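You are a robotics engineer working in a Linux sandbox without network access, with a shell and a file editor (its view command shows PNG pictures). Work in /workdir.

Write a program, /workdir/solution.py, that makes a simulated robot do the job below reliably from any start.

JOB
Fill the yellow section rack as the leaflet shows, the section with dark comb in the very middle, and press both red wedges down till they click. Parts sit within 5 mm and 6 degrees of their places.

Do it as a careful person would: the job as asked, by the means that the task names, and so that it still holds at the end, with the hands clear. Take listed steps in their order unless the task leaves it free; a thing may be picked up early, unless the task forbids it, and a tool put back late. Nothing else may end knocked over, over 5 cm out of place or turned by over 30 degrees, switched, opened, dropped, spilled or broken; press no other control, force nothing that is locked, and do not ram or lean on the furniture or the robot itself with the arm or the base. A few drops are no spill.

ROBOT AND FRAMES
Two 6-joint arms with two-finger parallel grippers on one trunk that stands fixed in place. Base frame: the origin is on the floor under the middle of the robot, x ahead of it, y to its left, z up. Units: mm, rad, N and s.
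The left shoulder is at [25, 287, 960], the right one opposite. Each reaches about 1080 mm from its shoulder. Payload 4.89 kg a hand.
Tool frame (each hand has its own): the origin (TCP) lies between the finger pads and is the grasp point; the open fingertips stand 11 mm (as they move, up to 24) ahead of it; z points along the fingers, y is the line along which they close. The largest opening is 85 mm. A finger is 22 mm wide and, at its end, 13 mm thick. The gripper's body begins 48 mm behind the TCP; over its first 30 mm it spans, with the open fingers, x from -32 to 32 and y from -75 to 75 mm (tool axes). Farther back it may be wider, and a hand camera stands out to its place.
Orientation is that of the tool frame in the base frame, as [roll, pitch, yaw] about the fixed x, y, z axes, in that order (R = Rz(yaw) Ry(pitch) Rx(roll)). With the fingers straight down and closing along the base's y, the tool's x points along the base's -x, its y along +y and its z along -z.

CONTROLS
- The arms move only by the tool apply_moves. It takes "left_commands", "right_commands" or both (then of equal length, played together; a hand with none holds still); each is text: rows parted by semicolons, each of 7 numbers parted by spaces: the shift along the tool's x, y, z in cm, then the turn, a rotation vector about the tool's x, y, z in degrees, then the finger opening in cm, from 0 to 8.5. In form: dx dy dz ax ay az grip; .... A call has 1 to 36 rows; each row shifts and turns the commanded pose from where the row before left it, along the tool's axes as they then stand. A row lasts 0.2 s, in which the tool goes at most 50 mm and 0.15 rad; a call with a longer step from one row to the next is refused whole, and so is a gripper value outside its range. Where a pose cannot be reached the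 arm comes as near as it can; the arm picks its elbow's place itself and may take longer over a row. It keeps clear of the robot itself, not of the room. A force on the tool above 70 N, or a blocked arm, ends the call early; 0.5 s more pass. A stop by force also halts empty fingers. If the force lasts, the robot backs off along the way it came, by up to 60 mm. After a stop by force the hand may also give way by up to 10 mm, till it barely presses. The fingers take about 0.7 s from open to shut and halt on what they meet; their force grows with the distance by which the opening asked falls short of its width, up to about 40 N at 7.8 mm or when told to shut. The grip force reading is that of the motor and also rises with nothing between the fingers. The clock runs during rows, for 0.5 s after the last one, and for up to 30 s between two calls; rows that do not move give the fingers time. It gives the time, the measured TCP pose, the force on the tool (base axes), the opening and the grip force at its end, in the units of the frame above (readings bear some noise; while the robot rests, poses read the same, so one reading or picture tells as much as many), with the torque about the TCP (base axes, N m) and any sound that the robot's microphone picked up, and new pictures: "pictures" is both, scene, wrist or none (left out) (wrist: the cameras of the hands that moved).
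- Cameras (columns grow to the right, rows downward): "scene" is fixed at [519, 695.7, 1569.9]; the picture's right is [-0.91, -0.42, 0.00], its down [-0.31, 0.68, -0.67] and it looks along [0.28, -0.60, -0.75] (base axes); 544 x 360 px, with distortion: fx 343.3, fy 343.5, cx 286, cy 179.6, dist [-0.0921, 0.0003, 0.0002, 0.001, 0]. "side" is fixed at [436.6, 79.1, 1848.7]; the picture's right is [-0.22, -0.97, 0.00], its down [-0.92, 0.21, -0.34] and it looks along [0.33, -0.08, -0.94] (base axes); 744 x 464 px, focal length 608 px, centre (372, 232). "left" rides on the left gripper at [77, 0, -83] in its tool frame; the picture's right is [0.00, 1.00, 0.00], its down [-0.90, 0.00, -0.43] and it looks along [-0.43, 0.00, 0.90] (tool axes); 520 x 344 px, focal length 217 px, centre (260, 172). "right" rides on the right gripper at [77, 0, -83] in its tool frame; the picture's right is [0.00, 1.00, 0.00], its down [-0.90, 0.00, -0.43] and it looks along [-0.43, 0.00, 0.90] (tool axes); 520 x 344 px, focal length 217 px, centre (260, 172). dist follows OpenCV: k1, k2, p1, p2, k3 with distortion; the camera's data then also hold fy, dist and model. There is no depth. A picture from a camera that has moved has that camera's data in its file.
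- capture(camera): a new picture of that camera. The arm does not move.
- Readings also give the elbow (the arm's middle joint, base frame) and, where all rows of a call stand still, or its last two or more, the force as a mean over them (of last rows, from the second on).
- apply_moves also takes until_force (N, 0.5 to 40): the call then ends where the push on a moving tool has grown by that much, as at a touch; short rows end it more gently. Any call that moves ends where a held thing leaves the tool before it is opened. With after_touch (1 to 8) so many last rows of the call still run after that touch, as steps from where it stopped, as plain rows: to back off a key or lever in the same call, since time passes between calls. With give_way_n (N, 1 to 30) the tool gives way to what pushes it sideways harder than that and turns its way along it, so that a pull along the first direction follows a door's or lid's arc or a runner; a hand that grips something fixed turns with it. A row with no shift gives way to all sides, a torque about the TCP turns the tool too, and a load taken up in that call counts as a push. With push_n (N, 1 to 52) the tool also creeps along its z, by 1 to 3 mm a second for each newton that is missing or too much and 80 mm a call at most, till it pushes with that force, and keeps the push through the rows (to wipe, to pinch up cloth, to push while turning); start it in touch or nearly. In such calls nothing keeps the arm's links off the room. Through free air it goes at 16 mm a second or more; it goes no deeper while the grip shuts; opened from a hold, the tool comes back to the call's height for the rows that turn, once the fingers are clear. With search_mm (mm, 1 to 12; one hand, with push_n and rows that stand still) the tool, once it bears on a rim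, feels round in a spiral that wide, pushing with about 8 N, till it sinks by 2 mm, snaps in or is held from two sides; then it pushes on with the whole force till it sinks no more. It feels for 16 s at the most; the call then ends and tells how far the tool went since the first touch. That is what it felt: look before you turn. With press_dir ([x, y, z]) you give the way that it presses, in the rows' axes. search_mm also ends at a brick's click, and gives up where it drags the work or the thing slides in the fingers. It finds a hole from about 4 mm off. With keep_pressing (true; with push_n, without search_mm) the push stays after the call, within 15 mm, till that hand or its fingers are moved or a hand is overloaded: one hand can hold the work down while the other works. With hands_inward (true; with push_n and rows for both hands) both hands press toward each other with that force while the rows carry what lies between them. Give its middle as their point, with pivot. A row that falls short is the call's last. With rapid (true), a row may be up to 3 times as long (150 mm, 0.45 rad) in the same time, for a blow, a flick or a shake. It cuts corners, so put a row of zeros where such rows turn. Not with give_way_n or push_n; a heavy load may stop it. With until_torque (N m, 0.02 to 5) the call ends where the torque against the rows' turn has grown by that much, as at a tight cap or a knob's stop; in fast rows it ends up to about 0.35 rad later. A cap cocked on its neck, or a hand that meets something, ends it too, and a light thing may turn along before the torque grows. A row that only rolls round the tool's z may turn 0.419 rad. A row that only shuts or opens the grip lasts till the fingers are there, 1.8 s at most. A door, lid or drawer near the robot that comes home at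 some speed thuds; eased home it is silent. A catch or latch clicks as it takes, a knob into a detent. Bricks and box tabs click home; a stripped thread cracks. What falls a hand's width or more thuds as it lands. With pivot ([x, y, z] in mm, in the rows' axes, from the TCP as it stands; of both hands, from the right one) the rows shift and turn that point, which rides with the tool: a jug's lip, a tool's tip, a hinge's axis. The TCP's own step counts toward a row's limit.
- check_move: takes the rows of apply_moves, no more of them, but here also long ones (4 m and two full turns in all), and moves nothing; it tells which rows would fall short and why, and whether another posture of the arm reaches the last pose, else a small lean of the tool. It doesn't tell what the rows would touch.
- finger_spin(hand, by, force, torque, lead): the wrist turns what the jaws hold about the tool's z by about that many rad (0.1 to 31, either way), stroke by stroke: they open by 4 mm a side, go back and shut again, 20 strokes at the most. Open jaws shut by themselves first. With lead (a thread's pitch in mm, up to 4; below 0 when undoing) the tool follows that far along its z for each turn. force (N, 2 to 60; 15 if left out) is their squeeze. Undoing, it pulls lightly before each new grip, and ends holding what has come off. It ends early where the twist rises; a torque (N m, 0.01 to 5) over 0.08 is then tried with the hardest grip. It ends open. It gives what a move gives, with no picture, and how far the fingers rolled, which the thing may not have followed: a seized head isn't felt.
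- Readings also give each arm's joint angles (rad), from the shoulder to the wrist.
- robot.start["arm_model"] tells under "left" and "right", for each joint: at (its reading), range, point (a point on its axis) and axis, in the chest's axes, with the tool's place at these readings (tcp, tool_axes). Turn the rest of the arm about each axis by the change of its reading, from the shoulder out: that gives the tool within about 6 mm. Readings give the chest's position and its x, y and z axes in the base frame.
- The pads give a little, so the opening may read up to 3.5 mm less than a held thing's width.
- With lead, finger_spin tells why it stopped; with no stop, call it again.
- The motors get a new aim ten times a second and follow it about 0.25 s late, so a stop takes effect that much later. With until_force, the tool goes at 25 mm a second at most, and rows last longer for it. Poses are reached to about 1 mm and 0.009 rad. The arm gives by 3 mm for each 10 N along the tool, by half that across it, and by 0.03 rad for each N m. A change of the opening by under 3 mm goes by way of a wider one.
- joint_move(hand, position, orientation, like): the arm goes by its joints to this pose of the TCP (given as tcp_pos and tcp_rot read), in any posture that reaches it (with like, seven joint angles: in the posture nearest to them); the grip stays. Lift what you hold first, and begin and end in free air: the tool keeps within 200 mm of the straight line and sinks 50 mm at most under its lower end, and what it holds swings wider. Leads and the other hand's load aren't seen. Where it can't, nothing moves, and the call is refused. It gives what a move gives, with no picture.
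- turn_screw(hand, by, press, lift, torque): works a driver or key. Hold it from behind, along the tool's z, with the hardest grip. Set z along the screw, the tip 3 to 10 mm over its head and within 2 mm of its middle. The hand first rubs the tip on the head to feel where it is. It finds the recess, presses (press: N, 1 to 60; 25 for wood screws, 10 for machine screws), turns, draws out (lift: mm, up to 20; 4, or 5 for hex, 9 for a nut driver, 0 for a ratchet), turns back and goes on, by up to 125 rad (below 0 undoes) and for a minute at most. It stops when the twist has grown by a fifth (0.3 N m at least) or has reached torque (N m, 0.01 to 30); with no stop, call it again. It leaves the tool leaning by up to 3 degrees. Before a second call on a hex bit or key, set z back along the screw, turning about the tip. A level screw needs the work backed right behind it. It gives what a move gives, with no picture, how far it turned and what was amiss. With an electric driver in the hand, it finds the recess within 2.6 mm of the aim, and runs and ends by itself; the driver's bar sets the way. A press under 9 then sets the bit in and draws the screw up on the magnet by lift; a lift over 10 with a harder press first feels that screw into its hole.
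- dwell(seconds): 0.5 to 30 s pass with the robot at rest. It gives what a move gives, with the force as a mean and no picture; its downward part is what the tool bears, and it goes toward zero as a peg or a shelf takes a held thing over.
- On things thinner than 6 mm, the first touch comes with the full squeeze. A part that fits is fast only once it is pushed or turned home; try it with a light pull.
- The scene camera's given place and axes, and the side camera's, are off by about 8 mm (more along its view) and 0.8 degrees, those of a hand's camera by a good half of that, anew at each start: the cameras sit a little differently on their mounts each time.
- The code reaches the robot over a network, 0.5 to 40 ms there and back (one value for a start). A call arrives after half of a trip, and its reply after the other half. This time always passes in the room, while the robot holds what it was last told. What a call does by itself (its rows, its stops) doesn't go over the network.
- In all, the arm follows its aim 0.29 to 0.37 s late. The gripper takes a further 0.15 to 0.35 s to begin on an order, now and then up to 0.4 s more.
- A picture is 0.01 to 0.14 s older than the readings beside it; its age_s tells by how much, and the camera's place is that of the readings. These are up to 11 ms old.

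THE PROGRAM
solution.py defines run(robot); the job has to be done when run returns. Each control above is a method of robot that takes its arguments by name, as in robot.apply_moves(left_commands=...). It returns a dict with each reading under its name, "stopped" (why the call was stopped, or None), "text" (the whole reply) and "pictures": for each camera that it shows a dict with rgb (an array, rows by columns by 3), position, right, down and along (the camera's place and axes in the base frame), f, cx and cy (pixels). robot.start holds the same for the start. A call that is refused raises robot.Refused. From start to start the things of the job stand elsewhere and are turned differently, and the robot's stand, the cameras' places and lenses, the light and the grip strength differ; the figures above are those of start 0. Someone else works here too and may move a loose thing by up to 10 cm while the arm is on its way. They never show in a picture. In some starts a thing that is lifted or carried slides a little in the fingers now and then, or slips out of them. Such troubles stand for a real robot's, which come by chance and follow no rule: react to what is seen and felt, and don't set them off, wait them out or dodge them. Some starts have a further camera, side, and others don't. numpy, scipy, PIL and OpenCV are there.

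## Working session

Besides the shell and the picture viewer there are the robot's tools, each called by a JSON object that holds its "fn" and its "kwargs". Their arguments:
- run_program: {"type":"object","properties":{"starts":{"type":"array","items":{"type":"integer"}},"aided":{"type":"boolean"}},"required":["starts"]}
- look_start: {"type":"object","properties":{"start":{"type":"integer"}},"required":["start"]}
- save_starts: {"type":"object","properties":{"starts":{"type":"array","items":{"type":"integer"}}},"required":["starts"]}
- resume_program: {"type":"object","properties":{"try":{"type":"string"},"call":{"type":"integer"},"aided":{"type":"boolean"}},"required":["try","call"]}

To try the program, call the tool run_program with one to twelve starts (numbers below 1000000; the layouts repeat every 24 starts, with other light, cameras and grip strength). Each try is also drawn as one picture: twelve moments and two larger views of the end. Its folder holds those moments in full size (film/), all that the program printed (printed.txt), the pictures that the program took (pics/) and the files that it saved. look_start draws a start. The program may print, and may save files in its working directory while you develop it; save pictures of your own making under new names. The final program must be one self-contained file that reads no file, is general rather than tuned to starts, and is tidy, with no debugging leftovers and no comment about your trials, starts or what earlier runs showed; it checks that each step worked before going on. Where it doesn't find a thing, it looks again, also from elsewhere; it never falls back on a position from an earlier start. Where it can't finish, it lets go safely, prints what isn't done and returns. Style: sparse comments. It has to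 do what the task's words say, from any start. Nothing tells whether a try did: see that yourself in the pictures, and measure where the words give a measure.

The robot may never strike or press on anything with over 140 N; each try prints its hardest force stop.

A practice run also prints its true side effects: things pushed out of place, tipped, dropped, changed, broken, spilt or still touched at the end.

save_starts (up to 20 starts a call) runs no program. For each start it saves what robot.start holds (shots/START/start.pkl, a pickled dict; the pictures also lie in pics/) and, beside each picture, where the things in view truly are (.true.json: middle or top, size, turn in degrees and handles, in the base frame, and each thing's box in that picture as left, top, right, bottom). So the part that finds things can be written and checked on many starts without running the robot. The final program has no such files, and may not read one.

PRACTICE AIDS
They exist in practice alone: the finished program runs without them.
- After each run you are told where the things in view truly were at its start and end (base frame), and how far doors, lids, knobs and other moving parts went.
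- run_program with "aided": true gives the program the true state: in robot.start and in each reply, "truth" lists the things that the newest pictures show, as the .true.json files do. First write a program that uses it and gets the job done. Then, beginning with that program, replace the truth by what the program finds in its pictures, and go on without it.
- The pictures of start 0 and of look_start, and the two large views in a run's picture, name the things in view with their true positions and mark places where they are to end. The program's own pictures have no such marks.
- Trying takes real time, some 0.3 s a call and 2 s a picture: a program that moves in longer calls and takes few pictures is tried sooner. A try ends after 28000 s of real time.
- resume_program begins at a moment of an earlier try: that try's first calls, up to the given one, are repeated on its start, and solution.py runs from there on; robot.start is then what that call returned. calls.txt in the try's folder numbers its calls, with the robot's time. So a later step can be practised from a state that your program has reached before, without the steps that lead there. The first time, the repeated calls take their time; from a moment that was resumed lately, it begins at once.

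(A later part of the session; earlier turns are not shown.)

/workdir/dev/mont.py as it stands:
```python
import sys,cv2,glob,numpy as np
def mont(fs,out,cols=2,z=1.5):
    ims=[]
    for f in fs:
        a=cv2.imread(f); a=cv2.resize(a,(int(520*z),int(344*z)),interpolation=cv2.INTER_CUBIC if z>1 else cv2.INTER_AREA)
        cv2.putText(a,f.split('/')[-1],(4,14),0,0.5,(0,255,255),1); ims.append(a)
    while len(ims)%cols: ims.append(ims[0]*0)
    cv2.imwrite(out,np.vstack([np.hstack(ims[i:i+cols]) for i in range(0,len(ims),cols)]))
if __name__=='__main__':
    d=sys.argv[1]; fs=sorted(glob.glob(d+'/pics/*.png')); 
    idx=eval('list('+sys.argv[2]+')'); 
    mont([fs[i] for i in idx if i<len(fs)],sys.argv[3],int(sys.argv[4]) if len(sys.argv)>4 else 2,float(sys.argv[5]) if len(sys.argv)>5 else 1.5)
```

View /workdir/v/a.png

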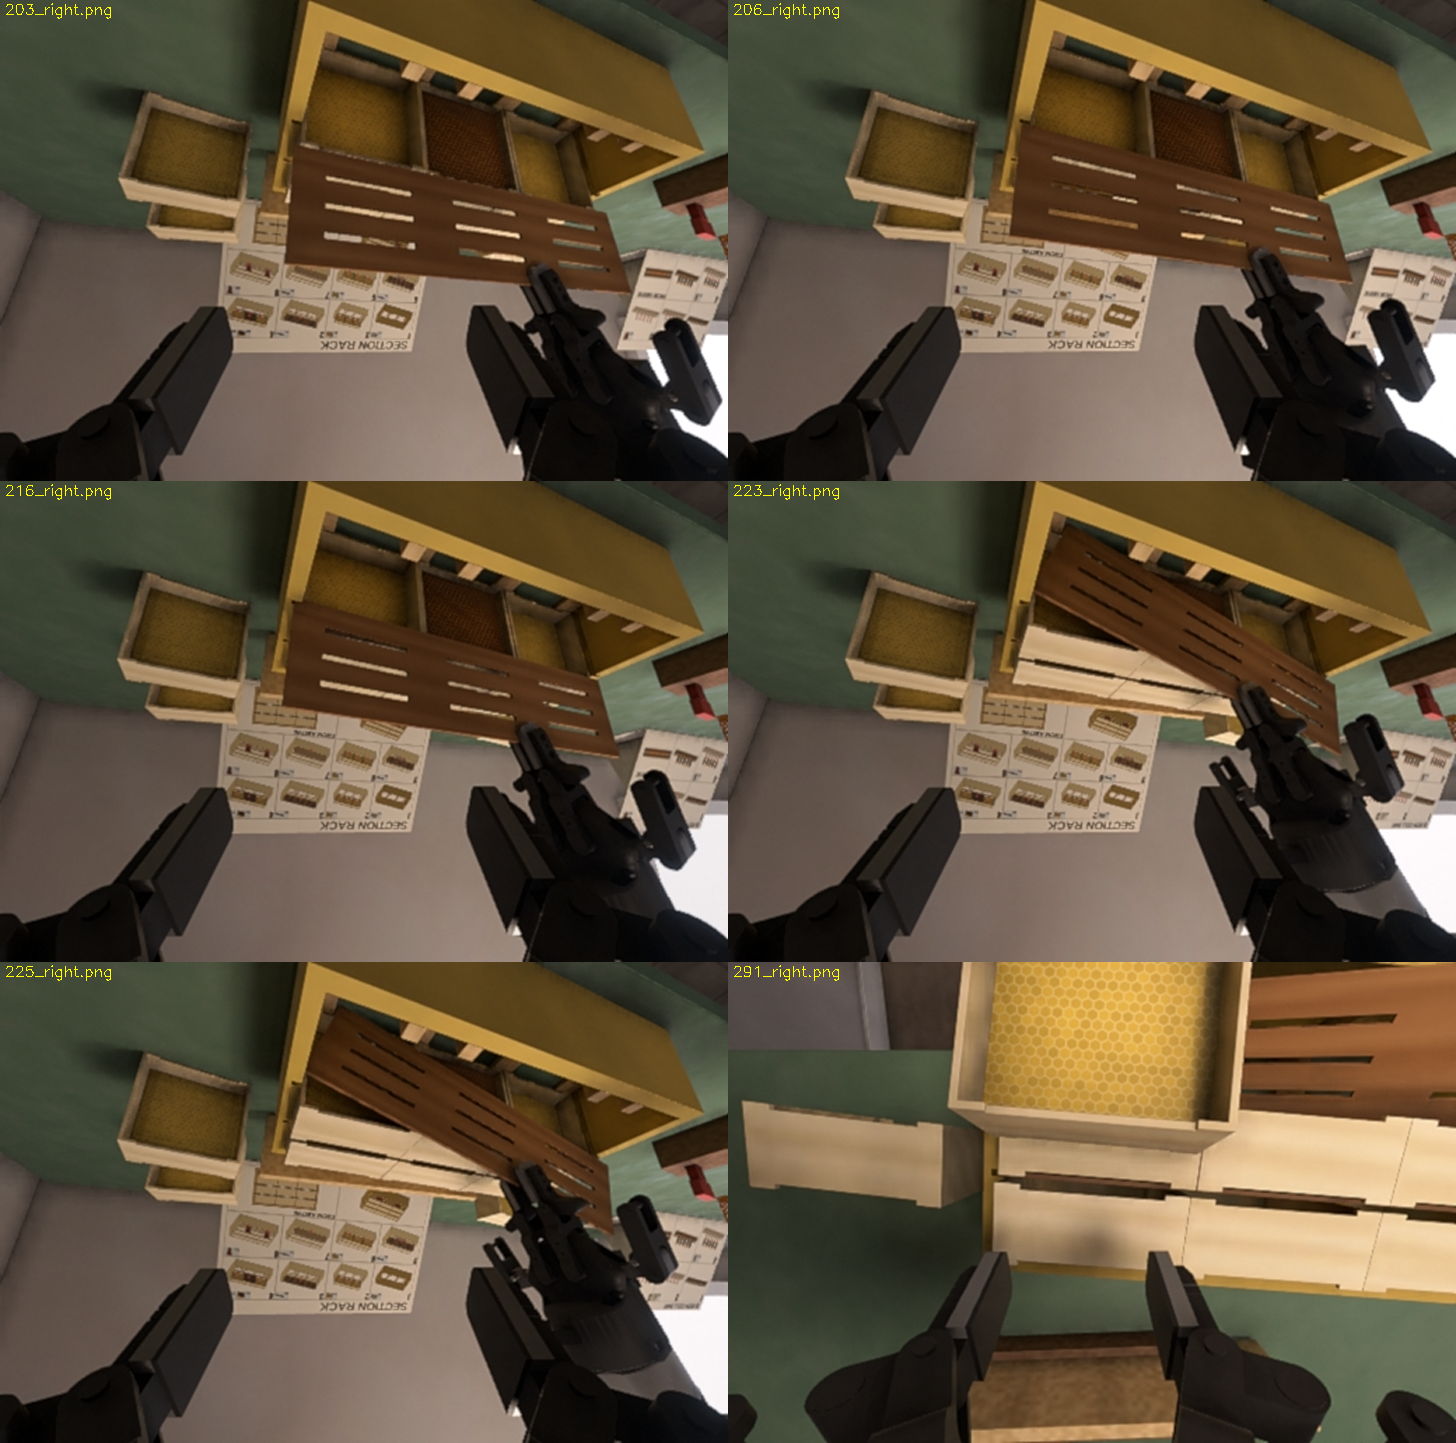

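```bash
mkdir -p /workdir/src && cd /workdir/src && cat > a_core.py <<'E'
"""Fill the section rack: three rows of sections, two separators, the follower board, two wedges."""
import itertools

import cv2
import numpy as np
from scipy.spatial.transform import Rotation

TABLE = 740.0
UP = np.array([0.0, 0.0, 1.0])


class Trouble(Exception):
    """A step did not go as planned."""


class Slipped(Trouble):
    """The thing has left the fingers."""


# ---------------------------------------------------------------- geometry

def frame(at=(0, 0, 0), turn=(0, 0, 0)):
    """A 4x4 pose from a position and a rotation vector in degrees."""
    pose = np.eye(4)
    pose[:3, :3] = Rotation.from_rotvec(np.radians(turn)).as_matrix()
    pose[:3, 3] = at
    return pose


def tool(at, heading=180.0, pitch=0.0):
    """Fingers down, the camera toward `heading`; a positive pitch raises the camera."""
    return frame(at, (0, 0, heading)) @ frame(turn=(180, 0, 0)) @ frame(turn=(0, pitch, 0))


def inv(pose):
    return np.linalg.inv(pose)


def carry(pose, points):
    return np.asarray(points, float) @ pose[:3, :3].T + pose[:3, 3]


def turn_of(pose):
    return np.degrees(Rotation.from_matrix(pose[:3, :3]).as_rotvec())


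def yaw_of(pose):
    return np.degrees(np.arctan2(pose[1, 0], pose[0, 0]))


def tilt_of(pose):
    return np.degrees(np.arccos(np.clip(pose[2, 2], -1, 1)))


def shifted(pose, by):
    return frame(by) @ pose


def norm(vector):
    return float(np.linalg.norm(vector))


def box(xs, ys, zs):
    return np.sort(np.array([xs, ys, zs], float), axis=1).T


def ring(points):
    return list(zip(points, points[1:] + points[:1]))


def rectangle(xs, ys, z=0):
    return ring([(xs[0], ys[0], z), (xs[1], ys[0], z), (xs[1], ys[1], z), (xs[0], ys[1], z)])


def blocked(origin, points, solids):
    """Which lines of sight pass through one of the (pose, boxes) solids."""
    hit = np.zeros(len(points), bool)
    for pose, boxes in solids:
        eye = carry(inv(pose), origin)
        rays = carry(inv(pose), points) - eye
        scale = 1 / np.where(abs(rays) < 1e-9, 1e-9, rays)
        for low, high in boxes:
            a, b = (low + 0.3 - eye) * scale, (high - 0.3 - eye) * scale
            enter, leave = np.minimum(a, b).max(1), np.maximum(a, b).min(1)
            hit |= (enter < leave) & (enter < 1) & (leave > 0)
    return hit
E
cat > c_hand.py <<'E'
# ---------------------------------------------------------------- hands

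HOME = tool((0, 0, 0))


def fingertip(opening):
    """How far the fingertips stand ahead of the TCP."""
    return float(np.interp(opening, [0, 12, 41, 60, 85], [24.2, 24.2, 22.3, 19, 11]))


def gripper_boxes(opening):
    half, tip = opening / 2, fingertip(opening)
    boxes = [box((-35, 35), (-45, 45), (-250, -48)), box((35, 92), (-48, 48), (-125, -86))]
    for s in (-1, 1):
        boxes += [box((-11, 11), (s * half, s * (half + 13)), (tip - 40, tip)),
                  box((-19, 19), (s * max(half - 8, 0), s * (half + 26)), (-70, tip - 38)),
                  box((-19, 19), (0, s * max(half + 33, 62)), (-90, tip - 62))]
    return boxes


class Hand:
    def __init__(self, robot, readings, name):
        self.robot, self.readings, self.name = robot, readings, name
        self.side = 1 if name == 'left' else -1
        self.grip = min(self.opening, 85.0)
        self.mount = np.eye(4)
        self.held = None
        self.base = np.array(readings['arm_model'][name]['point'][0]) + readings['chest position']

    def read(self, key):
        return np.array(self.readings[f'{self.name}_{key}'], float)

    @property
    def pose(self):
        pose = frame(self.read('tcp_pos'))
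        pose[:3, :3] = Rotation.from_euler('xyz', self.read('tcp_rot')).as_matrix()
        return pose

    @property
    def opening(self):
        return float(self.read('grip_width'))

    def heading(self, degrees):
        """A heading of the left hand, mirrored for the right one."""
        return self.side * degrees

    def wrist(self, pose):
        """Spare reach at a pose, and where the outermost wrist joint lies."""
        centre = pose[:3, 3] - 242 * pose[:3, 2] - self.base
        angle = np.arctan2(centre[1], centre[0]) + self.side * np.arcsin(134 / max(norm(centre[:2]), 135))
        across = np.array([-np.sin(angle), np.cos(angle), 0])
        link = np.cross(pose[:3, 2], across)
        joint = centre - 100 * link / norm(link) + self.side * 134 * across
        return 817 - norm(joint), joint + self.base

    def spare(self, poses):
        return min(self.wrist(pose)[0] for pose in poses)

    def play(self, rows, **options):
        """Runs rows of (shift, turn) in tool axes; returns why they were stopped, if so."""
        for first in range(0, len(rows), 36):
            text = '; '.join(' '.join(f'{v:.4f}' for v in (*np.divide(shift, 10), *turn, self.grip / 10))
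                             for shift, turn in rows[first:first + 36])
            reply = self.robot.apply_moves(**{self.name + '_commands': text}, **options)
            self.readings.update(reply)
            trace(self, rows, options, reply)
            if self.held and self.grip == 0 and self.opening < self.held.shape.grip_width / 2:
                raise Slipped(f'the {self.held.shape.name} left the fingers')
            if reply['stopped']:
                return reply['stopped']
        return None

    def still(self, rows=1):
        return self.play([(np.zeros(3), np.zeros(3))] * rows)

    def fingers(self, opening):
        self.grip = opening
        self.still(2)

    def route(self, targets, step, turn_step=7.0):
        """Poses along straight lines; the turn never passes the wrist's far stop."""
        poses = [self.pose]
        for target in targets:
            start = poses[-1]
            a, b = turn_of(start @ inv(HOME)), turn_of(target @ inv(HOME))
            line = target[:3, 3] - start[:3, 3]
            count = int(max(1, np.ceil(norm(line) / step), np.ceil(norm(b - a) / turn_step)))
            poses += [frame(start[:3, 3] + line * k, a + (b - a) * k) @ HOME
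                      for k in np.arange(1, count + 1) / count]
        return poses

    def move(self, *targets, step=40.0, **options):
        poses = self.route(targets, step)
        steps = [inv(a) @ b for a, b in zip(poses, poses[1:])]
        rows = [(s[:3, 3], turn_of(s)) for s in steps]
        if options:
            return self.play(rows, **options)
        stopped = self.play(rows + [(np.zeros(3), np.zeros(3))])
        if stopped or norm((self.pose - targets[-1])[:3, 3]) > 15:
            raise Trouble(f'the {self.name} hand did not get to its place ({stopped or "fell short"})')
        return None

    def shift(self, by, step=2.0, **options):
        """A shift in base axes that leaves the commanded orientation alone."""
        count = int(max(1, np.ceil(norm(by) / step)))
        return self.play([(self.pose[:3, :3].T @ by / count, np.zeros(3))] * count, **options)

    def aim(self, point, target, axes=np.eye(3), within=(0.6, 0.6, 0.8), tries=5):
        """Brings a point given in tool axes onto a target, by shifts alone."""
        for _ in range(tries):
            miss = axes.T @ (target - carry(self.pose, point))
            if (abs(miss) <= within).all():
                return
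            self.shift(axes @ np.where(abs(miss) > np.divide(within, 2), miss, 0), step=2.0)

    def align(self, target, within=0.4):
        for _ in range(3):
            miss = turn_of(inv(self.pose) @ target)
            if abs(miss).max() <= within:
                return
            count = int(np.ceil(norm(miss)))
            self.play([(np.zeros(3), miss / count)] * count)

    def load(self):
        """Force and torque on the resting tool."""
        self.still(4)
        return self.read('ft_force'), self.read('moment')
E
cat > /workdir/dev/trace.py <<'E'
import pickle
def trace(hand, rows, options, reply):
    p = hand.pose
    print(f"   [{hand.name[0]} t={reply['clock']:.1f} n={len(rows)} {options or ''} p={np.round(p[:3,3],1).tolist()} r={np.round(turn_of(p @ inv(HOME)),2).tolist()} F={reply[hand.name+'_ft_force']} M={reply[hand.name+'_moment']} w={hand.opening} g={reply[hand.name+'_grasp_force']} {(reply['stopped'] or '')[:90]} {reply.get('sound') or ''}]")
E
cat > /workdir/dev/s1.py <<'E'
def run(robot):
    rd = dict(robot.start); log = []
    H = [Hand(robot, rd, n) for n in ('left', 'right')]
    def snap(h, tag):
        r = robot.capture(camera=h.name)
        log.append(dict(pic=r['pictures'][h.name], hand=h.name, tag=tag, truth=r.get('truth'), hands={k.name: (k.pose, k.opening) for k in H}))
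    park = lambda h: tool((560, h.side * 380, 1050))
    for h in H: h.move(park(h))
    for h in H:
        s = h.side
        for tag, T in (('a', tool((700, s * 300, 1040), 180, 0)), ('b', tool((790, s * 340, 980), s * 270, 10)), ('c', tool((790, s * 230, 1000), s * 90, 10)),
                       ('d', tool((720, s * 60, 940), s * 90, 15)), ('e', tool((810, s * 40, 960), 180, -10)), ('f', tool((720, 10, 930), 180, 15)), ('g', tool((720, s * 30, 930), s * 270, 15))):
            h.move(T); snap(h, tag)
        if s == 1:
            print(h.load()); print(rd['text']); print([k for k in rd])
        h.move(park(h))
    pickle.dump(log, open('log.pkl', 'wb'))
E
cd /workdir; cat src/a_core.py src/c_hand.py dev/trace.py dev/s1.py > solution.py
```

```text
(no output)
```

{"fn": "run_program", "kwargs": {"starts": [1], "aided": true}}

```text
start 1: the program ran to its end; ended at 56 s after 33 calls; force stops 0; side effects: none; picture: runs/012_start1/film.png
truly, at the start (base frame, mm): section rack middle [721.0, 40.0, 789.0], turned -88.0 degrees; new section middle [647.0, 331.0, 794.0], turned -72.0 degrees; new section middle [748.0, 318.0, 794.0], turned -88.0 degrees; new section middle [829.0, 304.0, 794.0], turned -89.0 degrees; new section middle [916.0, 324.0, 794.0], turned -65.0 degrees; bait section middle [799.0, -425.0, 794.0], turned -67.0 degrees; new section middle [659.0, -296.0, 794.0], turned -107.0 degrees; new section middle [747.0, -248.0, 794.0], turned -97.0 degrees; new section middle [834.0, -226.0, 794.0], turned -99.0 degrees; new section middle [908.0, -290.0, 794.0], turned -94.0 degrees; slotted separator middle [937.0, 43.0, 790.0], turned -85.0 degrees; slotted separator middle [972.0, 46.0, 790.0], turned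 -85.0 degrees; follower board middle [900.0, 40.0, 791.0], turned -85.0 degrees; wedge middle [797.0, 471.0, 794.0], turned -115.0 degrees; wedge middle [848.0, 448.0, 794.0], turned -115.0 degrees; wedge block middle [822.0, 460.0, 765.0], turned -115.0 degrees
truly, at the end (base frame, mm): section rack middle [721.0, 40.0, 789.0], turned -88.0 degrees; new section middle [647.0, 331.0, 794.0], turned -72.0 degrees; new section middle [748.0, 318.0, 794.0], turned -88.0 degrees; new section middle [829.0, 304.0, 794.0], turned -89.0 degrees; new section middle [916.0, 324.0, 794.0], turned -65.0 degrees; bait section middle [799.0, -425.0, 794.0], turned -67.0 degrees; new section middle [659.0, -296.0, 794.0], turned -107.0 degrees; new section middle [747.0, -248.0, 794.0], turned -97.0 degrees; new section middle [834.0, -226.0, 794.0], turned -99.0 degrees; new section middle [908.0, -290.0, 794.0], turned -94.0 degrees; slotted separator middle [937.0, 43.0, 790.0], turned -85.0 degrees; slotted separator middle [972.0, 46.0, 790.0], turned -85.0 degrees; follower board middle [900.0, 40.0, 791.0], turned -85.0 degrees; wedge middle [797.0, 471.0, 794.0], turned -115.0 degrees; wedge middle [848.0, 448.0, 794.0], turned -115.0 degrees; wedge block middle [822.0, 460.0, 765.0], turned -115.0 degrees
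 -0.6]), array([0.01, 0.02, 0.  ]))
clock: 26.6
left_tcp_pos: [720.4, 29.9, 929.1]
left_tcp_rot: [3.136, -0.264, -1.571]
left_ft_force: [0.1, -0.4, -0.6]
left_mean force: [-0.03, 0.11, 0.15]
left_moment: [0.01, 0.02, 0.0]
left_grip_width: 85.2
left_grasp_force: 0.1
left_joint angles: [0.278, 0.658, 0.0, 1.279, 2.005, 1.318, 1.855]
left_elbow: [307.3, 340.5, 1294.1]
right_tcp_pos: [560.0, -380.5, 1050.3]
right_tcp_rot: [3.141, 0.0, -3.142]
right_ft_force: [-0.8, 0.5, -0.6]
right_mean force: [-0.05, -0.13, -0.03]
right_moment: [0.01, 0.0, 0.01]
right_grip_width: 85.2
right_grasp_force: 0.0
right_joint angles: [-0.192, 0.005, 0.0, 1.805, 1.81, 1.571, -0.192]
right_elbow: [67.5, -412.5, 1383.4]
left joints allow a turn about the tool's z of: [4.887, -1.047]
chest position: [0.1, 0.1, 960.2]
chest axes: [[1.0, 0.0, 0.0], [0.0, 1.0, 0.0], [0.0, 0.0, 1.0]]
['stopped', 'text', 'clock', 'left_tcp_pos', 'left_tcp_rot', 'left_ft_force', 'left_moment', 'left_grip_width', 'left_grasp_force', 'left_joint angles', 'left_elbow', 'right_tcp_pos', 'right_tcp_rot', 'right_ft_force', 'right_moment', 'right_grip_width', 'right_grasp_force', 'right_joint angles', 'right_elbow', 'chest position', 'chest axes', 'truth', 'pictures', 'arm_model', "left joints allow a turn about the tool's z of", "right joints allow a turn about the tool's z of", 'left_mean force', 'right_mean force']
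   [l t=30.0 n=14  p=[558.5, 379.2, 1050.6] r=[-0.09, -0.29, 0.21] F=[-0.9, -0.5, 0.3] M=[0.02, -0.02, 0.01] w=85.2 g=0.0  ]
   [r t=31.9 n=6  p=[700.2, -299.2, 1039.6] r=[0.03, 0.11, -0.02] F=[-0.9, -0.2, -1.2] M=[0.02, 0.03, -0.01] w=85.2 g=0.1  ]
   [r t=35.3 n=14  p=[789.9, -341.2, 980.2] r=[8.08, 7.76, -89.75] F=[-0.5, 0.2, -0.2] M=[-0.02, 0.0, -0.02] w=85.2 g=0.1  ]
   [r t=41.4 n=27  p=[789.7, -229.7, 999.0] r=[-7.94, 8.08, 89.72] F=[0.0, -0.3, 0.0] M=[-0.01, -0.03, 0.01] w=85.2 g=0.1  ]
   [r t=43.3 n=6  p=[720.2, -58.8, 940.5] r=[-11.88, 11.5, 89.3] F=[-0.5, -0.8, -0.4] M=[-0.02, -0.04, 0.0] w=85.2 g=0.0  ]
   [r t=47.0 n=15  p=[809.2, -41.2, 959.7] r=[-0.04, -9.68, -0.03] F=[-0.5, 0.0, -0.3] M=[0.0, -0.01, -0.01] w=85.2 g=0.1  ]
   [r t=48.6 n=5  p=[720.9, 10.6, 929.9] r=[-0.12, 14.9, 0.22] F=[0.1, 0.8, 0.0] M=[-0.02, 0.01, -0.03] w=85.2 g=0.1  ]
   [r t=52.1 n=14  p=[719.4, -30.6, 929.5] r=[11.88, 11.86, -89.25] F=[0.2, 1.1, -0.4] M=[-0.04, 0.0, 0.0] w=85.2 g=0.2  ]
   [r t=55.6 n=14  p=[560.0, -379.8, 1050.4] r=[-0.09, -0.23, -0.09] F=[0.0, -0.1, 0.4] M=[-0.06, 0.01, -0.04] w=85.2 g=0.0  ]
```

```bash
cd /workdir; python3 dev/mont.py runs/012_start1 "range(0,18)" v/a.png 4 0.9
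```

```text
(no output)
```

View /workdir/v/a.png

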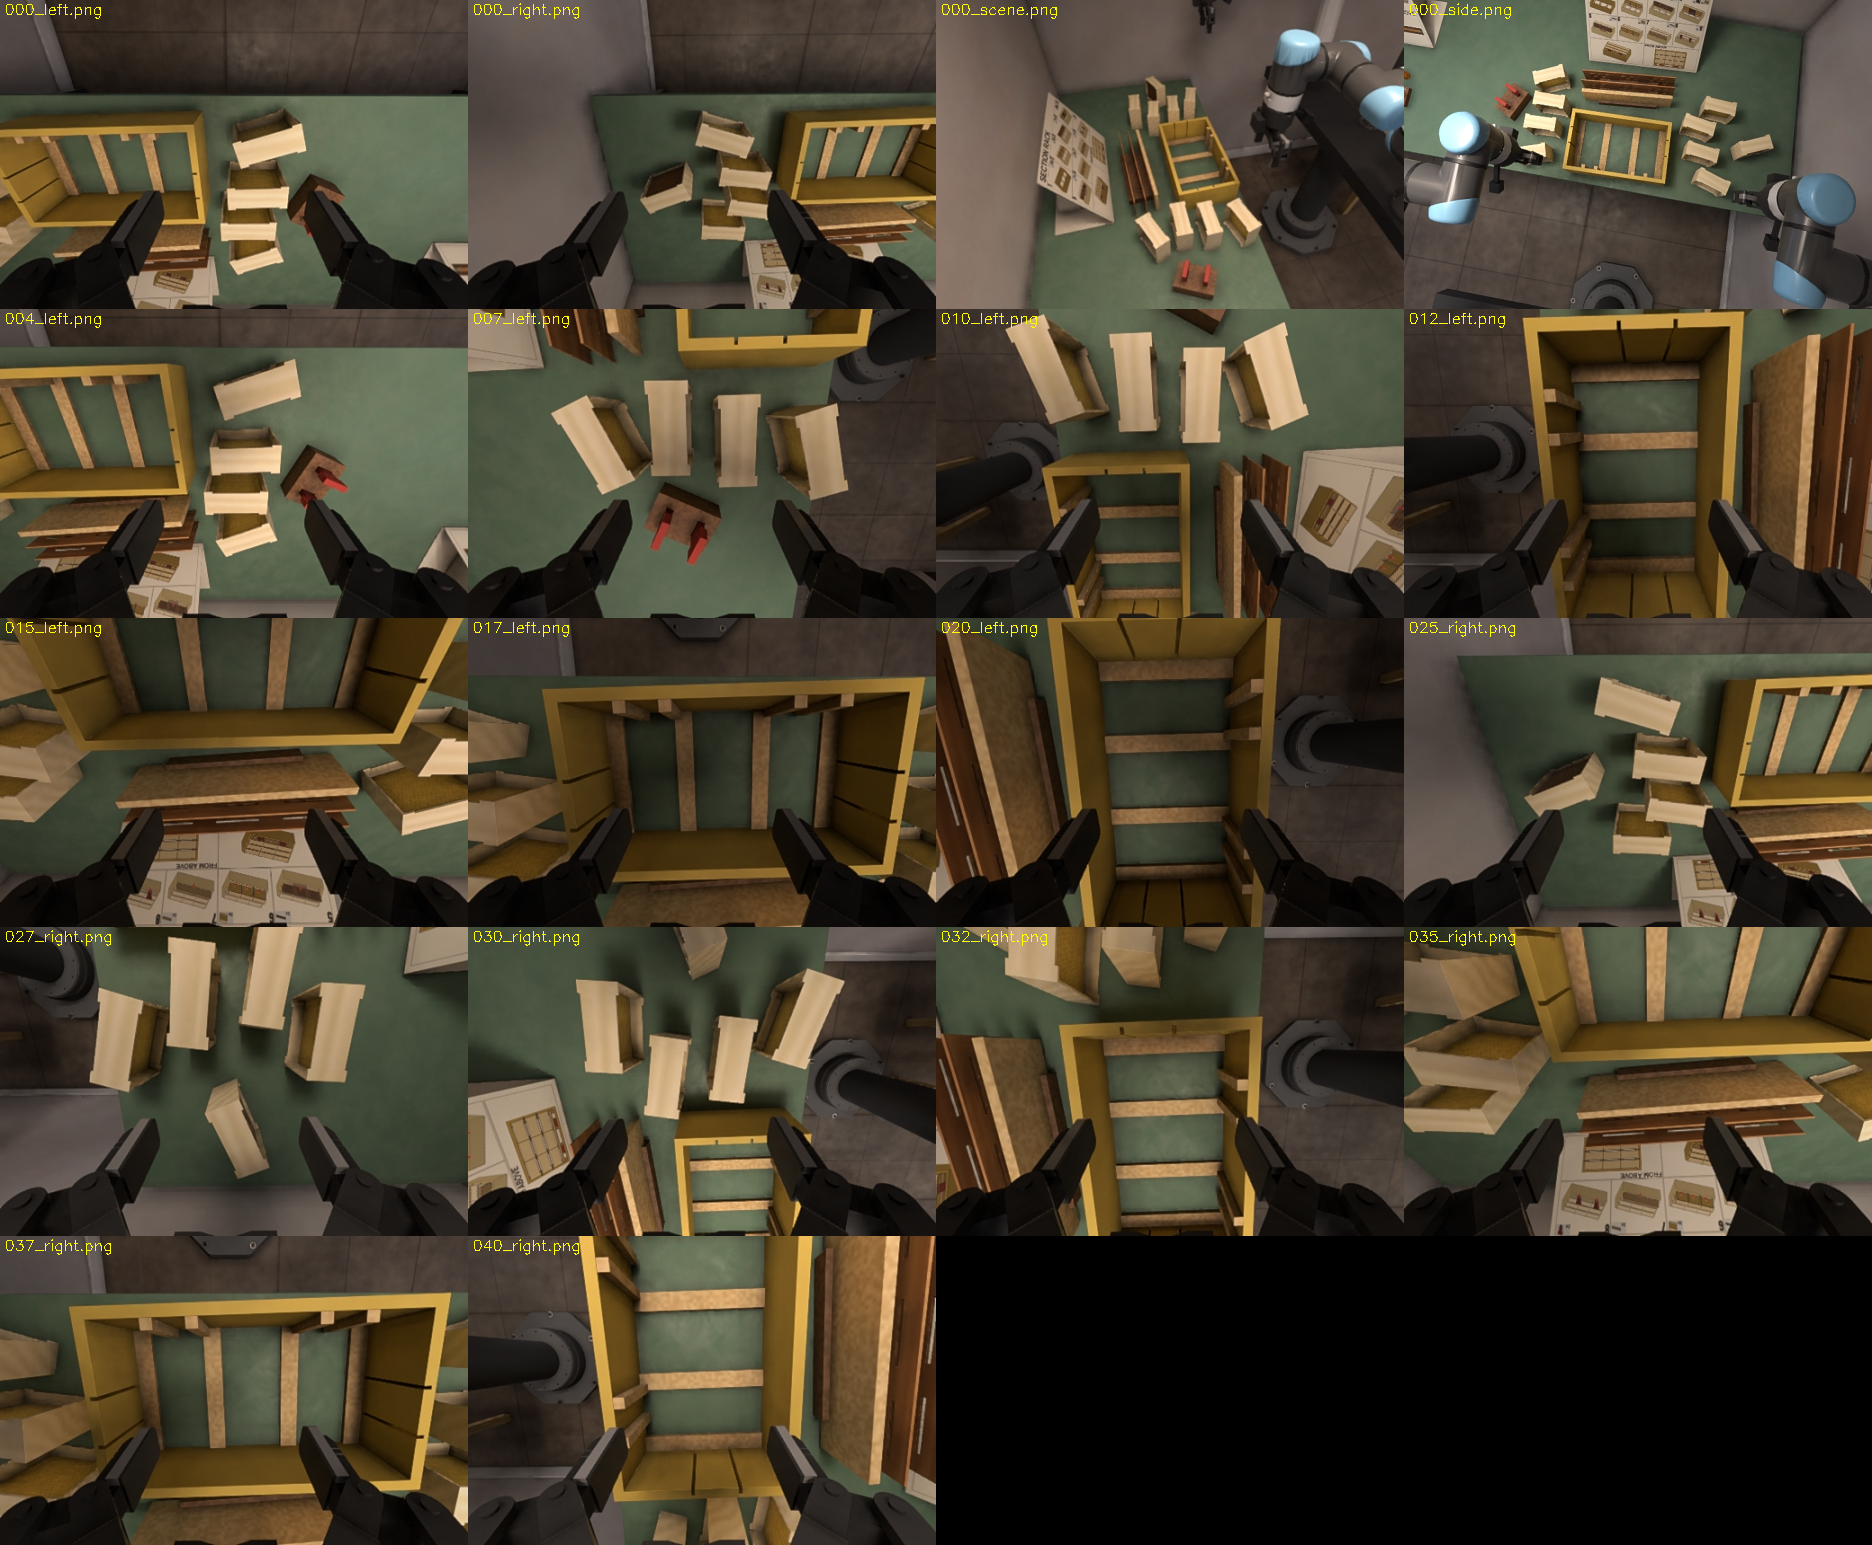

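```bash
cd /workdir; cat > dev/s1.py <<'E'
def trace(*a): pass
def run(robot):
    rd = dict(robot.start); log = []
    H = [Hand(robot, rd, n) for n in ('left', 'right')]
    def snap(h, tag):
        r = robot.capture(camera=h.name)
        log.append(dict(pic=r['pictures'][h.name], hand=h.name, tag=tag, truth=r.get('truth'), hands={k.name: (k.pose, k.opening) for k in H}))
    park = lambda h: tool((560, h.side * 380, 1050))
    H[1].move(park(H[1]))
    for h in H:
        s = h.side
        for tag, T in (('a', tool((700, s * 300, 1040), 180, 0)), ('b', tool((790, s * 350, 990), s * 270, 10)), ('g', tool((720, 20 + s * 40, 950), s * 270, 10)),
                       ('f', tool((730, 20, 930), 180, 15)), ('d', tool((720, 20 + s * 20, 940), s * 90, 10)), ('e', tool((860, s * 100, 950), s * 90, 0)), ('c', tool((790, s * 250, 1000), s * 90, 10))):
            h.move(T); snap(h, tag)
        if s == 1: h.move(park(h))
    pickle.dump(log, open('log.pkl', 'wb'))
E
cat src/a_core.py src/c_hand.py dev/trace.py dev/s1.py > solution.py
```

```text
(no output)
```

{"fn": "run_program", "kwargs": {"starts": [4,7,9,12,15,17,22,27], "aided": true}}

```text
start 4: the program ran to its end; ended at 42 s after 30 calls; force stops 0; side effects: none; picture: runs/013_start4/film.png
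truly, at the start (base frame, mm): section rack middle [731.0, 14.0, 789.0], turned -86.0 degrees; new section middle [661.0, 288.0, 794.0], turned -90.0 degrees; new section middle [755.0, 314.0, 794.0], turned -98.0 degrees; new section middle [837.0, 276.0, 794.0], turned -83.0 degrees; new section middle [965.0, 308.0, 794.0], turned -72.0 degrees; bait section middle [727.0, -382.0, 794.0], turned -53.0 degrees; new section middle [671.0, -252.0, 794.0], turned -89.0 degrees; new section middle [745.0, -248.0, 794.0], turned -92.0 degrees; new section middle [846.0, -294.0, 794.0], turned -85.0 degrees; new section middle [921.0, -204.0, 794.0], turned -85.0 degrees; slotted separator middle [927.0, 35.0, 790.0], turned -89.0 degrees; slotted separator middle [962.0, 36.0, 790.0], turned -89.0 degrees; follower board middle [890.0, 34.0, 791.0], turned -89.0 degrees; wedge middle [655.0, 441.0, 794.0], turned -94.0 degrees; wedge middle [711.0, 437.0, 794.0], turned -94.0 degrees; wedge block middle [683.0, 439.0, 765.0], turned -94.0 degrees
truly, at the end (base frame, mm): section rack middle [731.0, 14.0, 789.0], turned -86.0 degrees; new section middle [661.0, 288.0, 794.0], turned -90.0 degrees; new section middle [755.0, 314.0, 794.0], turned -98.0 degrees; new section middle [837.0, 276.0, 794.0], turned -83.0 degrees; new section middle [965.0, 308.0, 794.0], turned -72.0 degrees; bait section middle [727.0, -382.0, 794.0], turned -53.0 degrees; new section middle [671.0, -252.0, 794.0], turned -89.0 degrees; new section middle [745.0, -248.0, 794.0], turned -92.0 degrees; new section middle [846.0, -294.0, 794.0], turned -85.0 degrees; new section middle [921.0, -204.0, 794.0], turned -85.0 degrees; slotted separator middle [927.0, 35.0, 790.0], turned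 -89.0 degrees; slotted separator middle [962.0, 36.0, 790.0], turned -89.0 degrees; follower board middle [890.0, 34.0, 791.0], turned -89.0 degrees; wedge middle [655.0, 441.0, 794.0], turned -94.0 degrees; wedge middle [711.0, 437.0, 794.0], turned -94.0 degrees; wedge block middle [683.0, 439.0, 765.0], turned -94.0 degrees

start 7: the program ran to its end; ended at 42 s after 30 calls; force stops 0; side effects: none; picture: runs/013_start7/film.png
truly, at the start (base frame, mm): section rack middle [725.0, 23.0, 789.0], turned -92.0 degrees; new section middle [633.0, 299.0, 794.0], turned -90.0 degrees; new section middle [735.0, 310.0, 794.0], turned -129.0 degrees; new section middle [839.0, 281.0, 794.0], turned -82.0 degrees; new section middle [935.0, 248.0, 794.0], turned -112.0 degrees; bait section middle [855.0, -393.0, 794.0], turned -74.0 degrees; new section middle [647.0, -241.0, 794.0], turned -87.0 degrees; new section middle [756.0, -253.0, 794.0], turned -92.0 degrees; new section middle [825.0, -232.0, 794.0], turned -87.0 degrees; new section middle [910.0, -242.0, 794.0], turned -86.0 degrees; slotted separator middle [926.0, -2.0, 790.0], turned -84.0 degrees; slotted separator middle [961.0, 1.0, 790.0], turned -84.0 degrees; follower board middle [889.0, -6.0, 791.0], turned -84.0 degrees; wedge middle [752.0, 444.0, 794.0], turned -53.0 degrees; wedge middle [797.0, 478.0, 794.0], turned -53.0 degrees; wedge block middle [774.0, 461.0, 765.0], turned -53.0 degrees
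truly, at the end (base frame, mm): section rack middle [725.0, 23.0, 789.0], turned -92.0 degrees; new section middle [633.0, 299.0, 794.0], turned -90.0 degrees; new section middle [735.0, 310.0, 794.0], turned -129.0 degrees; new section middle [839.0, 281.0, 794.0], turned -82.0 degrees; new section middle [935.0, 248.0, 794.0], turned -112.0 degrees; bait section middle [855.0, -393.0, 794.0], turned -74.0 degrees; new section middle [647.0, -241.0, 794.0], turned -87.0 degrees; new section middle [756.0, -253.0, 794.0], turned -92.0 degrees; new section middle [825.0, -232.0, 794.0], turned -87.0 degrees; new section middle [910.0, -242.0, 794.0], turned -86.0 degrees; slotted separator middle [926.0, -2.0, 790.0], turned -84.0 degrees; slotted separator middle [961.0, 1.0, 790.0], turned -84.0 degrees; follower board middle [889.0, -6.0, 791.0], turned -84.0 degrees; wedge middle [752.0, 444.0, 794.0], turned -53.0 degrees; wedge middle [797.0, 478.0, 794.0], turned -53.0 degrees; wedge block middle [774.0, 461.0, 765.0], turned -53.0 degrees

start 9: the program ran to its end; ended at 42 s after 30 calls; force stops 0; side effects: none; picture: runs/013_start9/film.png
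truly, at the start (base frame, mm): section rack middle [729.0, 6.0, 789.0], turned -89.0 degrees; new section middle [642.0, 304.0, 794.0], turned -97.0 degrees; new section middle [736.0, 271.0, 794.0], turned -116.0 degrees; new section middle [839.0, 293.0, 794.0], turned -96.0 degrees; new section middle [955.0, 296.0, 794.0], turned -63.0 degrees; bait section middle [780.0, -435.0, 794.0], turned -53.0 degrees; new section middle [659.0, -297.0, 794.0], turned -82.0 degrees; new section middle [740.0, -256.0, 794.0], turned -92.0 degrees; new section middle [811.0, -256.0, 794.0], turned -88.0 degrees; new section middle [903.0, -290.0, 794.0], turned -103.0 degrees; slotted separator middle [948.0, 16.0, 790.0], turned -93.0 degrees; slotted separator middle [983.0, 14.0, 790.0], turned -93.0 degrees; follower board middle [910.0, 18.0, 791.0], turned -93.0 degrees; wedge middle [801.0, 441.0, 794.0], turned -118.0 degrees; wedge middle [850.0, 414.0, 794.0], turned -118.0 degrees; wedge block middle [826.0, 427.0, 765.0], turned -118.0 degrees
truly, at the end (base frame, mm): section rack middle [729.0, 6.0, 789.0], turned -89.0 degrees; new section middle [642.0, 304.0, 794.0], turned -97.0 degrees; new section middle [736.0, 271.0, 794.0], turned -116.0 degrees; new section middle [839.0, 293.0, 794.0], turned -96.0 degrees; new section middle [955.0, 296.0, 794.0], turned -63.0 degrees; bait section middle [780.0, -435.0, 794.0], turned -53.0 degrees; new section middle [659.0, -297.0, 794.0], turned -82.0 degrees; new section middle [740.0, -256.0, 794.0], turned -92.0 degrees; new section middle [811.0, -256.0, 794.0], turned -88.0 degrees; new section middle [903.0, -290.0, 794.0], turned -103.0 degrees; slotted separator middle [948.0, 16.0, 790.0],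 turned -93.0 degrees; slotted separator middle [983.0, 14.0, 790.0], turned -93.0 degrees; follower board middle [910.0, 18.0, 791.0], turned -93.0 degrees; wedge middle [801.0, 441.0, 794.0], turned -118.0 degrees; wedge middle [850.0, 414.0, 794.0], turned -118.0 degrees; wedge block middle [826.0, 427.0, 765.0], turned -118.0 degrees

start 12: the program ran to its end; ended at 42 s after 30 calls; force stops 0; side effects: none; picture: runs/013_start12/film.png
truly, at the start (base frame, mm): section rack middle [711.0, 9.0, 789.0], turned -91.0 degrees; new section middle [678.0, 279.0, 794.0], turned -91.0 degrees; new section middle [759.0, 286.0, 794.0], turned -82.0 degrees; new section middle [831.0, 291.0, 794.0], turned -91.0 degrees; new section middle [904.0, 337.0, 794.0], turned -91.0 degrees; bait section middle [833.0, -417.0, 794.0], turned -114.0 degrees; new section middle [668.0, -242.0, 794.0], turned -94.0 degrees; new section middle [737.0, -267.0, 794.0], turned -91.0 degrees; new section middle [826.0, -285.0, 794.0], turned -77.0 degrees; new section middle [948.0, -241.0, 794.0], turned -94.0 degrees; slotted separator middle [897.0, 6.0, 790.0], turned -82.0 degrees; slotted separator middle [932.0, 11.0, 790.0], turned -82.0 degrees; follower board middle [860.0, 1.0, 791.0], turned -82.0 degrees; wedge middle [713.0, 481.0, 794.0], turned -120.0 degrees; wedge middle [762.0, 453.0, 794.0], turned -120.0 degrees; wedge block middle [738.0, 467.0, 765.0], turned -120.0 degrees
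truly, at the end (base frame, mm): section rack middle [711.0, 9.0, 789.0], turned -91.0 degrees; new section middle [678.0, 279.0, 794.0], turned -91.0 degrees; new section middle [759.0, 286.0, 794.0], turned -82.0 degrees; new section middle [831.0, 291.0, 794.0], turned -91.0 degrees; new section middle [904.0, 337.0, 794.0], turned -91.0 degrees; bait section middle [833.0, -417.0, 794.0], turned -114.0 degrees; new section middle [668.0, -242.0, 794.0], turned -94.0 degrees; new section middle [737.0, -267.0, 794.0], turned -91.0 degrees; new section middle [826.0, -285.0, 794.0], turned -77.0 degrees; new section middle [948.0, -241.0, 794.0], turned -94.0 degrees; slotted separator middle [897.0, 6.0, 790.0], turned -82.0 degrees; slotted separator middle [932.0, 11.0, 790.0], turned -82.0 degrees; follower board middle [860.0, 1.0, 791.0], turned -82.0 degrees; wedge middle [713.0, 481.0, 794.0], turned -120.0 degrees; wedge middle [762.0, 453.0, 794.0], turned -120.0 degrees; wedge block middle [738.0, 467.0, 765.0], turned -120.0 degrees

start 15: the program ran to its end; ended at 42 s after 30 calls; force stops 0; side effects: none; picture: runs/013_start15/film.png
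truly, at the start (base frame, mm): section rack middle [718.0, 29.0, 789.0], turned -90.0 degrees; new section middle [641.0, 288.0, 794.0], turned -81.0 degrees; new section middle [717.0, 301.0, 794.0], turned -92.0 degrees; new section middle [806.0, 348.0, 794.0], turned -117.0 degrees; new section middle [915.0, 311.0, 794.0], turned -85.0 degrees; bait section middle [774.0, -427.0, 794.0], turned -71.0 degrees; new section middle [660.0, -257.0, 794.0], turned -88.0 degrees; new section middle [746.0, -236.0, 794.0], turned -83.0 degrees; new section middle [834.0, -249.0, 794.0], turned -102.0 degrees; new section middle [935.0, -285.0, 794.0], turned -90.0 degrees; slotted separator middle [946.0, 19.0, 790.0], turned -93.0 degrees; slotted separator middle [981.0, 17.0, 790.0], turned -93.0 degrees; follower board middle [909.0, 21.0, 791.0], turned -93.0 degrees; wedge middle [645.0, 438.0, 794.0], turned -102.0 degrees; wedge middle [700.0, 426.0, 794.0], turned -102.0 degrees; wedge block middle [673.0, 432.0, 765.0], turned -102.0 degrees
truly, at the end (base frame, mm): section rack middle [718.0, 29.0, 789.0], turned -90.0 degrees; new section middle [641.0, 288.0, 794.0], turned -81.0 degrees; new section middle [717.0, 301.0, 794.0], turned -92.0 degrees; new section middle [806.0, 348.0, 794.0], turned -117.0 degrees; new section middle [915.0, 311.0, 794.0], turned -85.0 degrees; bait section middle [774.0, -427.0, 794.0], turned -71.0 degrees; new section middle [660.0, -257.0, 794.0], turned -88.0 degrees; new section middle [746.0, -236.0, 794.0], turned -83.0 degrees; new section middle [834.0, -249.0, 794.0], turned -102.0 degrees; new section middle [935.0, -285.0, 794.0], turned -90.0 degrees; slotted separator middle [946.0, 19.0, 790.0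], turned -93.0 degrees; slotted separator middle [981.0, 17.0, 790.0], turned -93.0 degrees; follower board middle [909.0, 21.0, 791.0], turned -93.0 degrees; wedge middle [645.0, 438.0, 794.0], turned -102.0 degrees; wedge middle [700.0, 426.0, 794.0], turned -102.0 degrees; wedge block middle [673.0, 432.0, 765.0], turned -102.0 degrees

start 17: the program ran to its end; ended at 43 s after 30 calls; force stops 0; side effects: none; picture: runs/013_start17/film.png
truly, at the start (base frame, mm): section rack middle [728.0, 17.0, 789.0], turned -94.0 degrees; new section middle [632.0, 304.0, 794.0], turned -86.0 degrees; new section middle [731.0, 284.0, 794.0], turned -67.0 degrees; new section middle [826.0, 315.0, 794.0], turned -80.0 degrees; new section middle [928.0, 294.0, 794.0], turned -88.0 degrees; bait section middle [744.0, -422.0, 794.0], turned -116.0 degrees; new section middle [644.0, -242.0, 794.0], turned -77.0 degrees; new section middle [742.0, -289.0, 794.0], turned -78.0 degrees; new section middle [845.0, -235.0, 794.0], turned -87.0 degrees; new section middle [939.0, -276.0, 794.0], turned -109.0 degrees; slotted separator middle [941.0, 27.0, 790.0], turned -96.0 degrees; slotted separator middle [976.0, 23.0, 790.0], turned -96.0 degrees; follower board middle [904.0, 31.0, 791.0], turned -96.0 degrees; wedge middle [658.0, 434.0, 794.0], turned -109.0 degrees; wedge middle [711.0, 416.0, 794.0], turned -109.0 degrees; wedge block middle [685.0, 425.0, 765.0], turned -109.0 degrees
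truly, at the end (base frame, mm): section rack middle [728.0, 17.0, 789.0], turned -94.0 degrees; new section middle [632.0, 304.0, 794.0], turned -86.0 degrees; new section middle [731.0, 284.0, 794.0], turned -67.0 degrees; new section middle [826.0, 315.0, 794.0], turned -80.0 degrees; new section middle [928.0, 294.0, 794.0], turned -88.0 degrees; bait section middle [744.0, -422.0, 794.0], turned -116.0 degrees; new section middle [644.0, -242.0, 794.0], turned -77.0 degrees; new section middle [742.0, -289.0, 794.0], turned -78.0 degrees; new section middle [845.0, -235.0, 794.0], turned -87.0 degrees; new section middle [939.0, -276.0, 794.0], turned -109.0 degrees; slotted separator middle [941.0, 27.0, 790.0], turned -96.0 degrees; slotted separator middle [976.0, 23.0, 790.0], turned -96.0 degrees; follower board middle [904.0, 31.0, 791.0], turned -96.0 degrees; wedge middle [658.0, 434.0, 794.0], turned -109.0 degrees; wedge middle [711.0, 416.0, 794.0], turned -109.0 degrees; wedge block middle [685.0, 425.0, 765.0], turned -109.0 degrees

start 22: the program ran to its end; ended at 43 s after 30 calls; force stops 0; side effects: none; picture: runs/013_start22/film.png
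truly, at the start (base frame, mm): section rack middle [734.0, 15.0, 789.0], turned -89.0 degrees; new section middle [660.0, 291.0, 794.0], turned -88.0 degrees; new section middle [745.0, 292.0, 794.0], turned -84.0 degrees; new section middle [823.0, 331.0, 794.0], turned -96.0 degrees; new section middle [910.0, 281.0, 794.0], turned -101.0 degrees; bait section middle [869.0, -413.0, 794.0], turned -69.0 degrees; new section middle [660.0, -267.0, 794.0], turned -73.0 degrees; new section middle [750.0, -256.0, 794.0], turned -88.0 degrees; new section middle [844.0, -237.0, 794.0], turned -90.0 degrees; new section middle [924.0, -245.0, 794.0], turned -87.0 degrees; slotted separator middle [949.0, 4.0, 790.0], turned -97.0 degrees; slotted separator middle [983.0, 0.0, 790.0], turned -97.0 degrees; follower board middle [911.0, 9.0, 791.0], turned -97.0 degrees; wedge middle [664.0, 457.0, 794.0], turned -118.0 degrees; wedge middle [714.0, 430.0, 794.0], turned -118.0 degrees; wedge block middle [689.0, 443.0, 765.0], turned -118.0 degrees
truly, at the end (base frame, mm): section rack middle [734.0, 15.0, 789.0], turned -89.0 degrees; new section middle [660.0, 291.0, 794.0], turned -88.0 degrees; new section middle [745.0, 292.0, 794.0], turned -84.0 degrees; new section middle [823.0, 331.0, 794.0], turned -96.0 degrees; new section middle [910.0, 281.0, 794.0], turned -101.0 degrees; bait section middle [869.0, -413.0, 794.0], turned -69.0 degrees; new section middle [660.0, -267.0, 794.0], turned -73.0 degrees; new section middle [750.0, -256.0, 794.0], turned -88.0 degrees; new section middle [844.0, -237.0, 794.0], turned -90.0 degrees; new section middle [924.0, -245.0, 794.0], turned -87.0 degrees; slotted separator middle [949.0, 4.0, 790.0], turned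 -97.0 degrees; slotted separator middle [983.0, 0.0, 790.0], turned -97.0 degrees; follower board middle [911.0, 9.0, 791.0], turned -97.0 degrees; wedge middle [664.0, 457.0, 794.0], turned -118.0 degrees; wedge middle [714.0, 430.0, 794.0], turned -118.0 degrees; wedge block middle [689.0, 443.0, 765.0], turned -118.0 degrees

start 27: the program ran to its end; ended at 42 s after 30 calls; force stops 0; side effects: none; picture: runs/013_start27/film.png
truly, at the start (base frame, mm): section rack middle [721.0, 8.0, 789.0], turned -89.0 degrees; new section middle [659.0, 282.0, 794.0], turned -96.0 degrees; new section middle [750.0, 278.0, 794.0], turned -88.0 degrees; new section middle [845.0, 329.0, 794.0], turned -94.0 degrees; new section middle [964.0, 288.0, 794.0], turned -125.0 degrees; bait section middle [665.0, -388.0, 794.0], turned -70.0 degrees; new section middle [661.0, -241.0, 794.0], turned -81.0 degrees; new section middle [764.0, -279.0, 794.0], turned -91.0 degrees; new section middle [840.0, -273.0, 794.0], turned -95.0 degrees; new section middle [926.0, -259.0, 794.0], turned -71.0 degrees; slotted separator middle [924.0, 39.0, 790.0], turned -101.0 degrees; slotted separator middle [958.0, 33.0, 790.0], turned -101.0 degrees; follower board middle [887.0, 46.0, 791.0], turned -101.0 degrees; wedge middle [688.0, 466.0, 794.0], turned -118.0 degrees; wedge middle [737.0, 440.0, 794.0], turned -118.0 degrees; wedge block middle [712.0, 453.0, 765.0], turned -118.0 degrees
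truly, at the end (base frame, mm): section rack middle [721.0, 8.0, 789.0], turned -89.0 degrees; new section middle [659.0, 282.0, 794.0], turned -96.0 degrees; new section middle [750.0, 278.0, 794.0], turned -88.0 degrees; new section middle [845.0, 329.0, 794.0], turned -94.0 degrees; new section middle [964.0, 288.0, 794.0], turned -125.0 degrees; bait section middle [665.0, -388.0, 794.0], turned -70.0 degrees; new section middle [661.0, -241.0, 794.0], turned -81.0 degrees; new section middle [764.0, -279.0, 794.0], turned -91.0 degrees; new section middle [840.0, -273.0, 794.0], turned -95.0 degrees; new section middle [926.0, -259.0, 794.0], turned -71.0 degrees; slotted separator middle [924.0, 39.0, 790.0], turned -101.0 degrees; slotted separator middle [958.0, 33.0, 790.0], turned -101.0 degrees; follower board middle [887.0, 46.0, 791.0], turned -101.0 degrees; wedge middle [688.0, 466.0, 794.0], turned -118.0 degrees; wedge middle [737.0, 440.0, 794.0], turned -118.0 degrees; wedge block middle [712.0, 453.0, 765.0], turned -118.0 degrees
```

```bash
cd /workdir; ls runs
```

```text
003_start1
004_start0
005_start0
006_start0
007_start0
008_start0
009_start0
010_start0
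011_start0
012_start1
013_start12
013_start15
013_start17
013_start22
013_start27
013_start4
013_start7
013_start9
```

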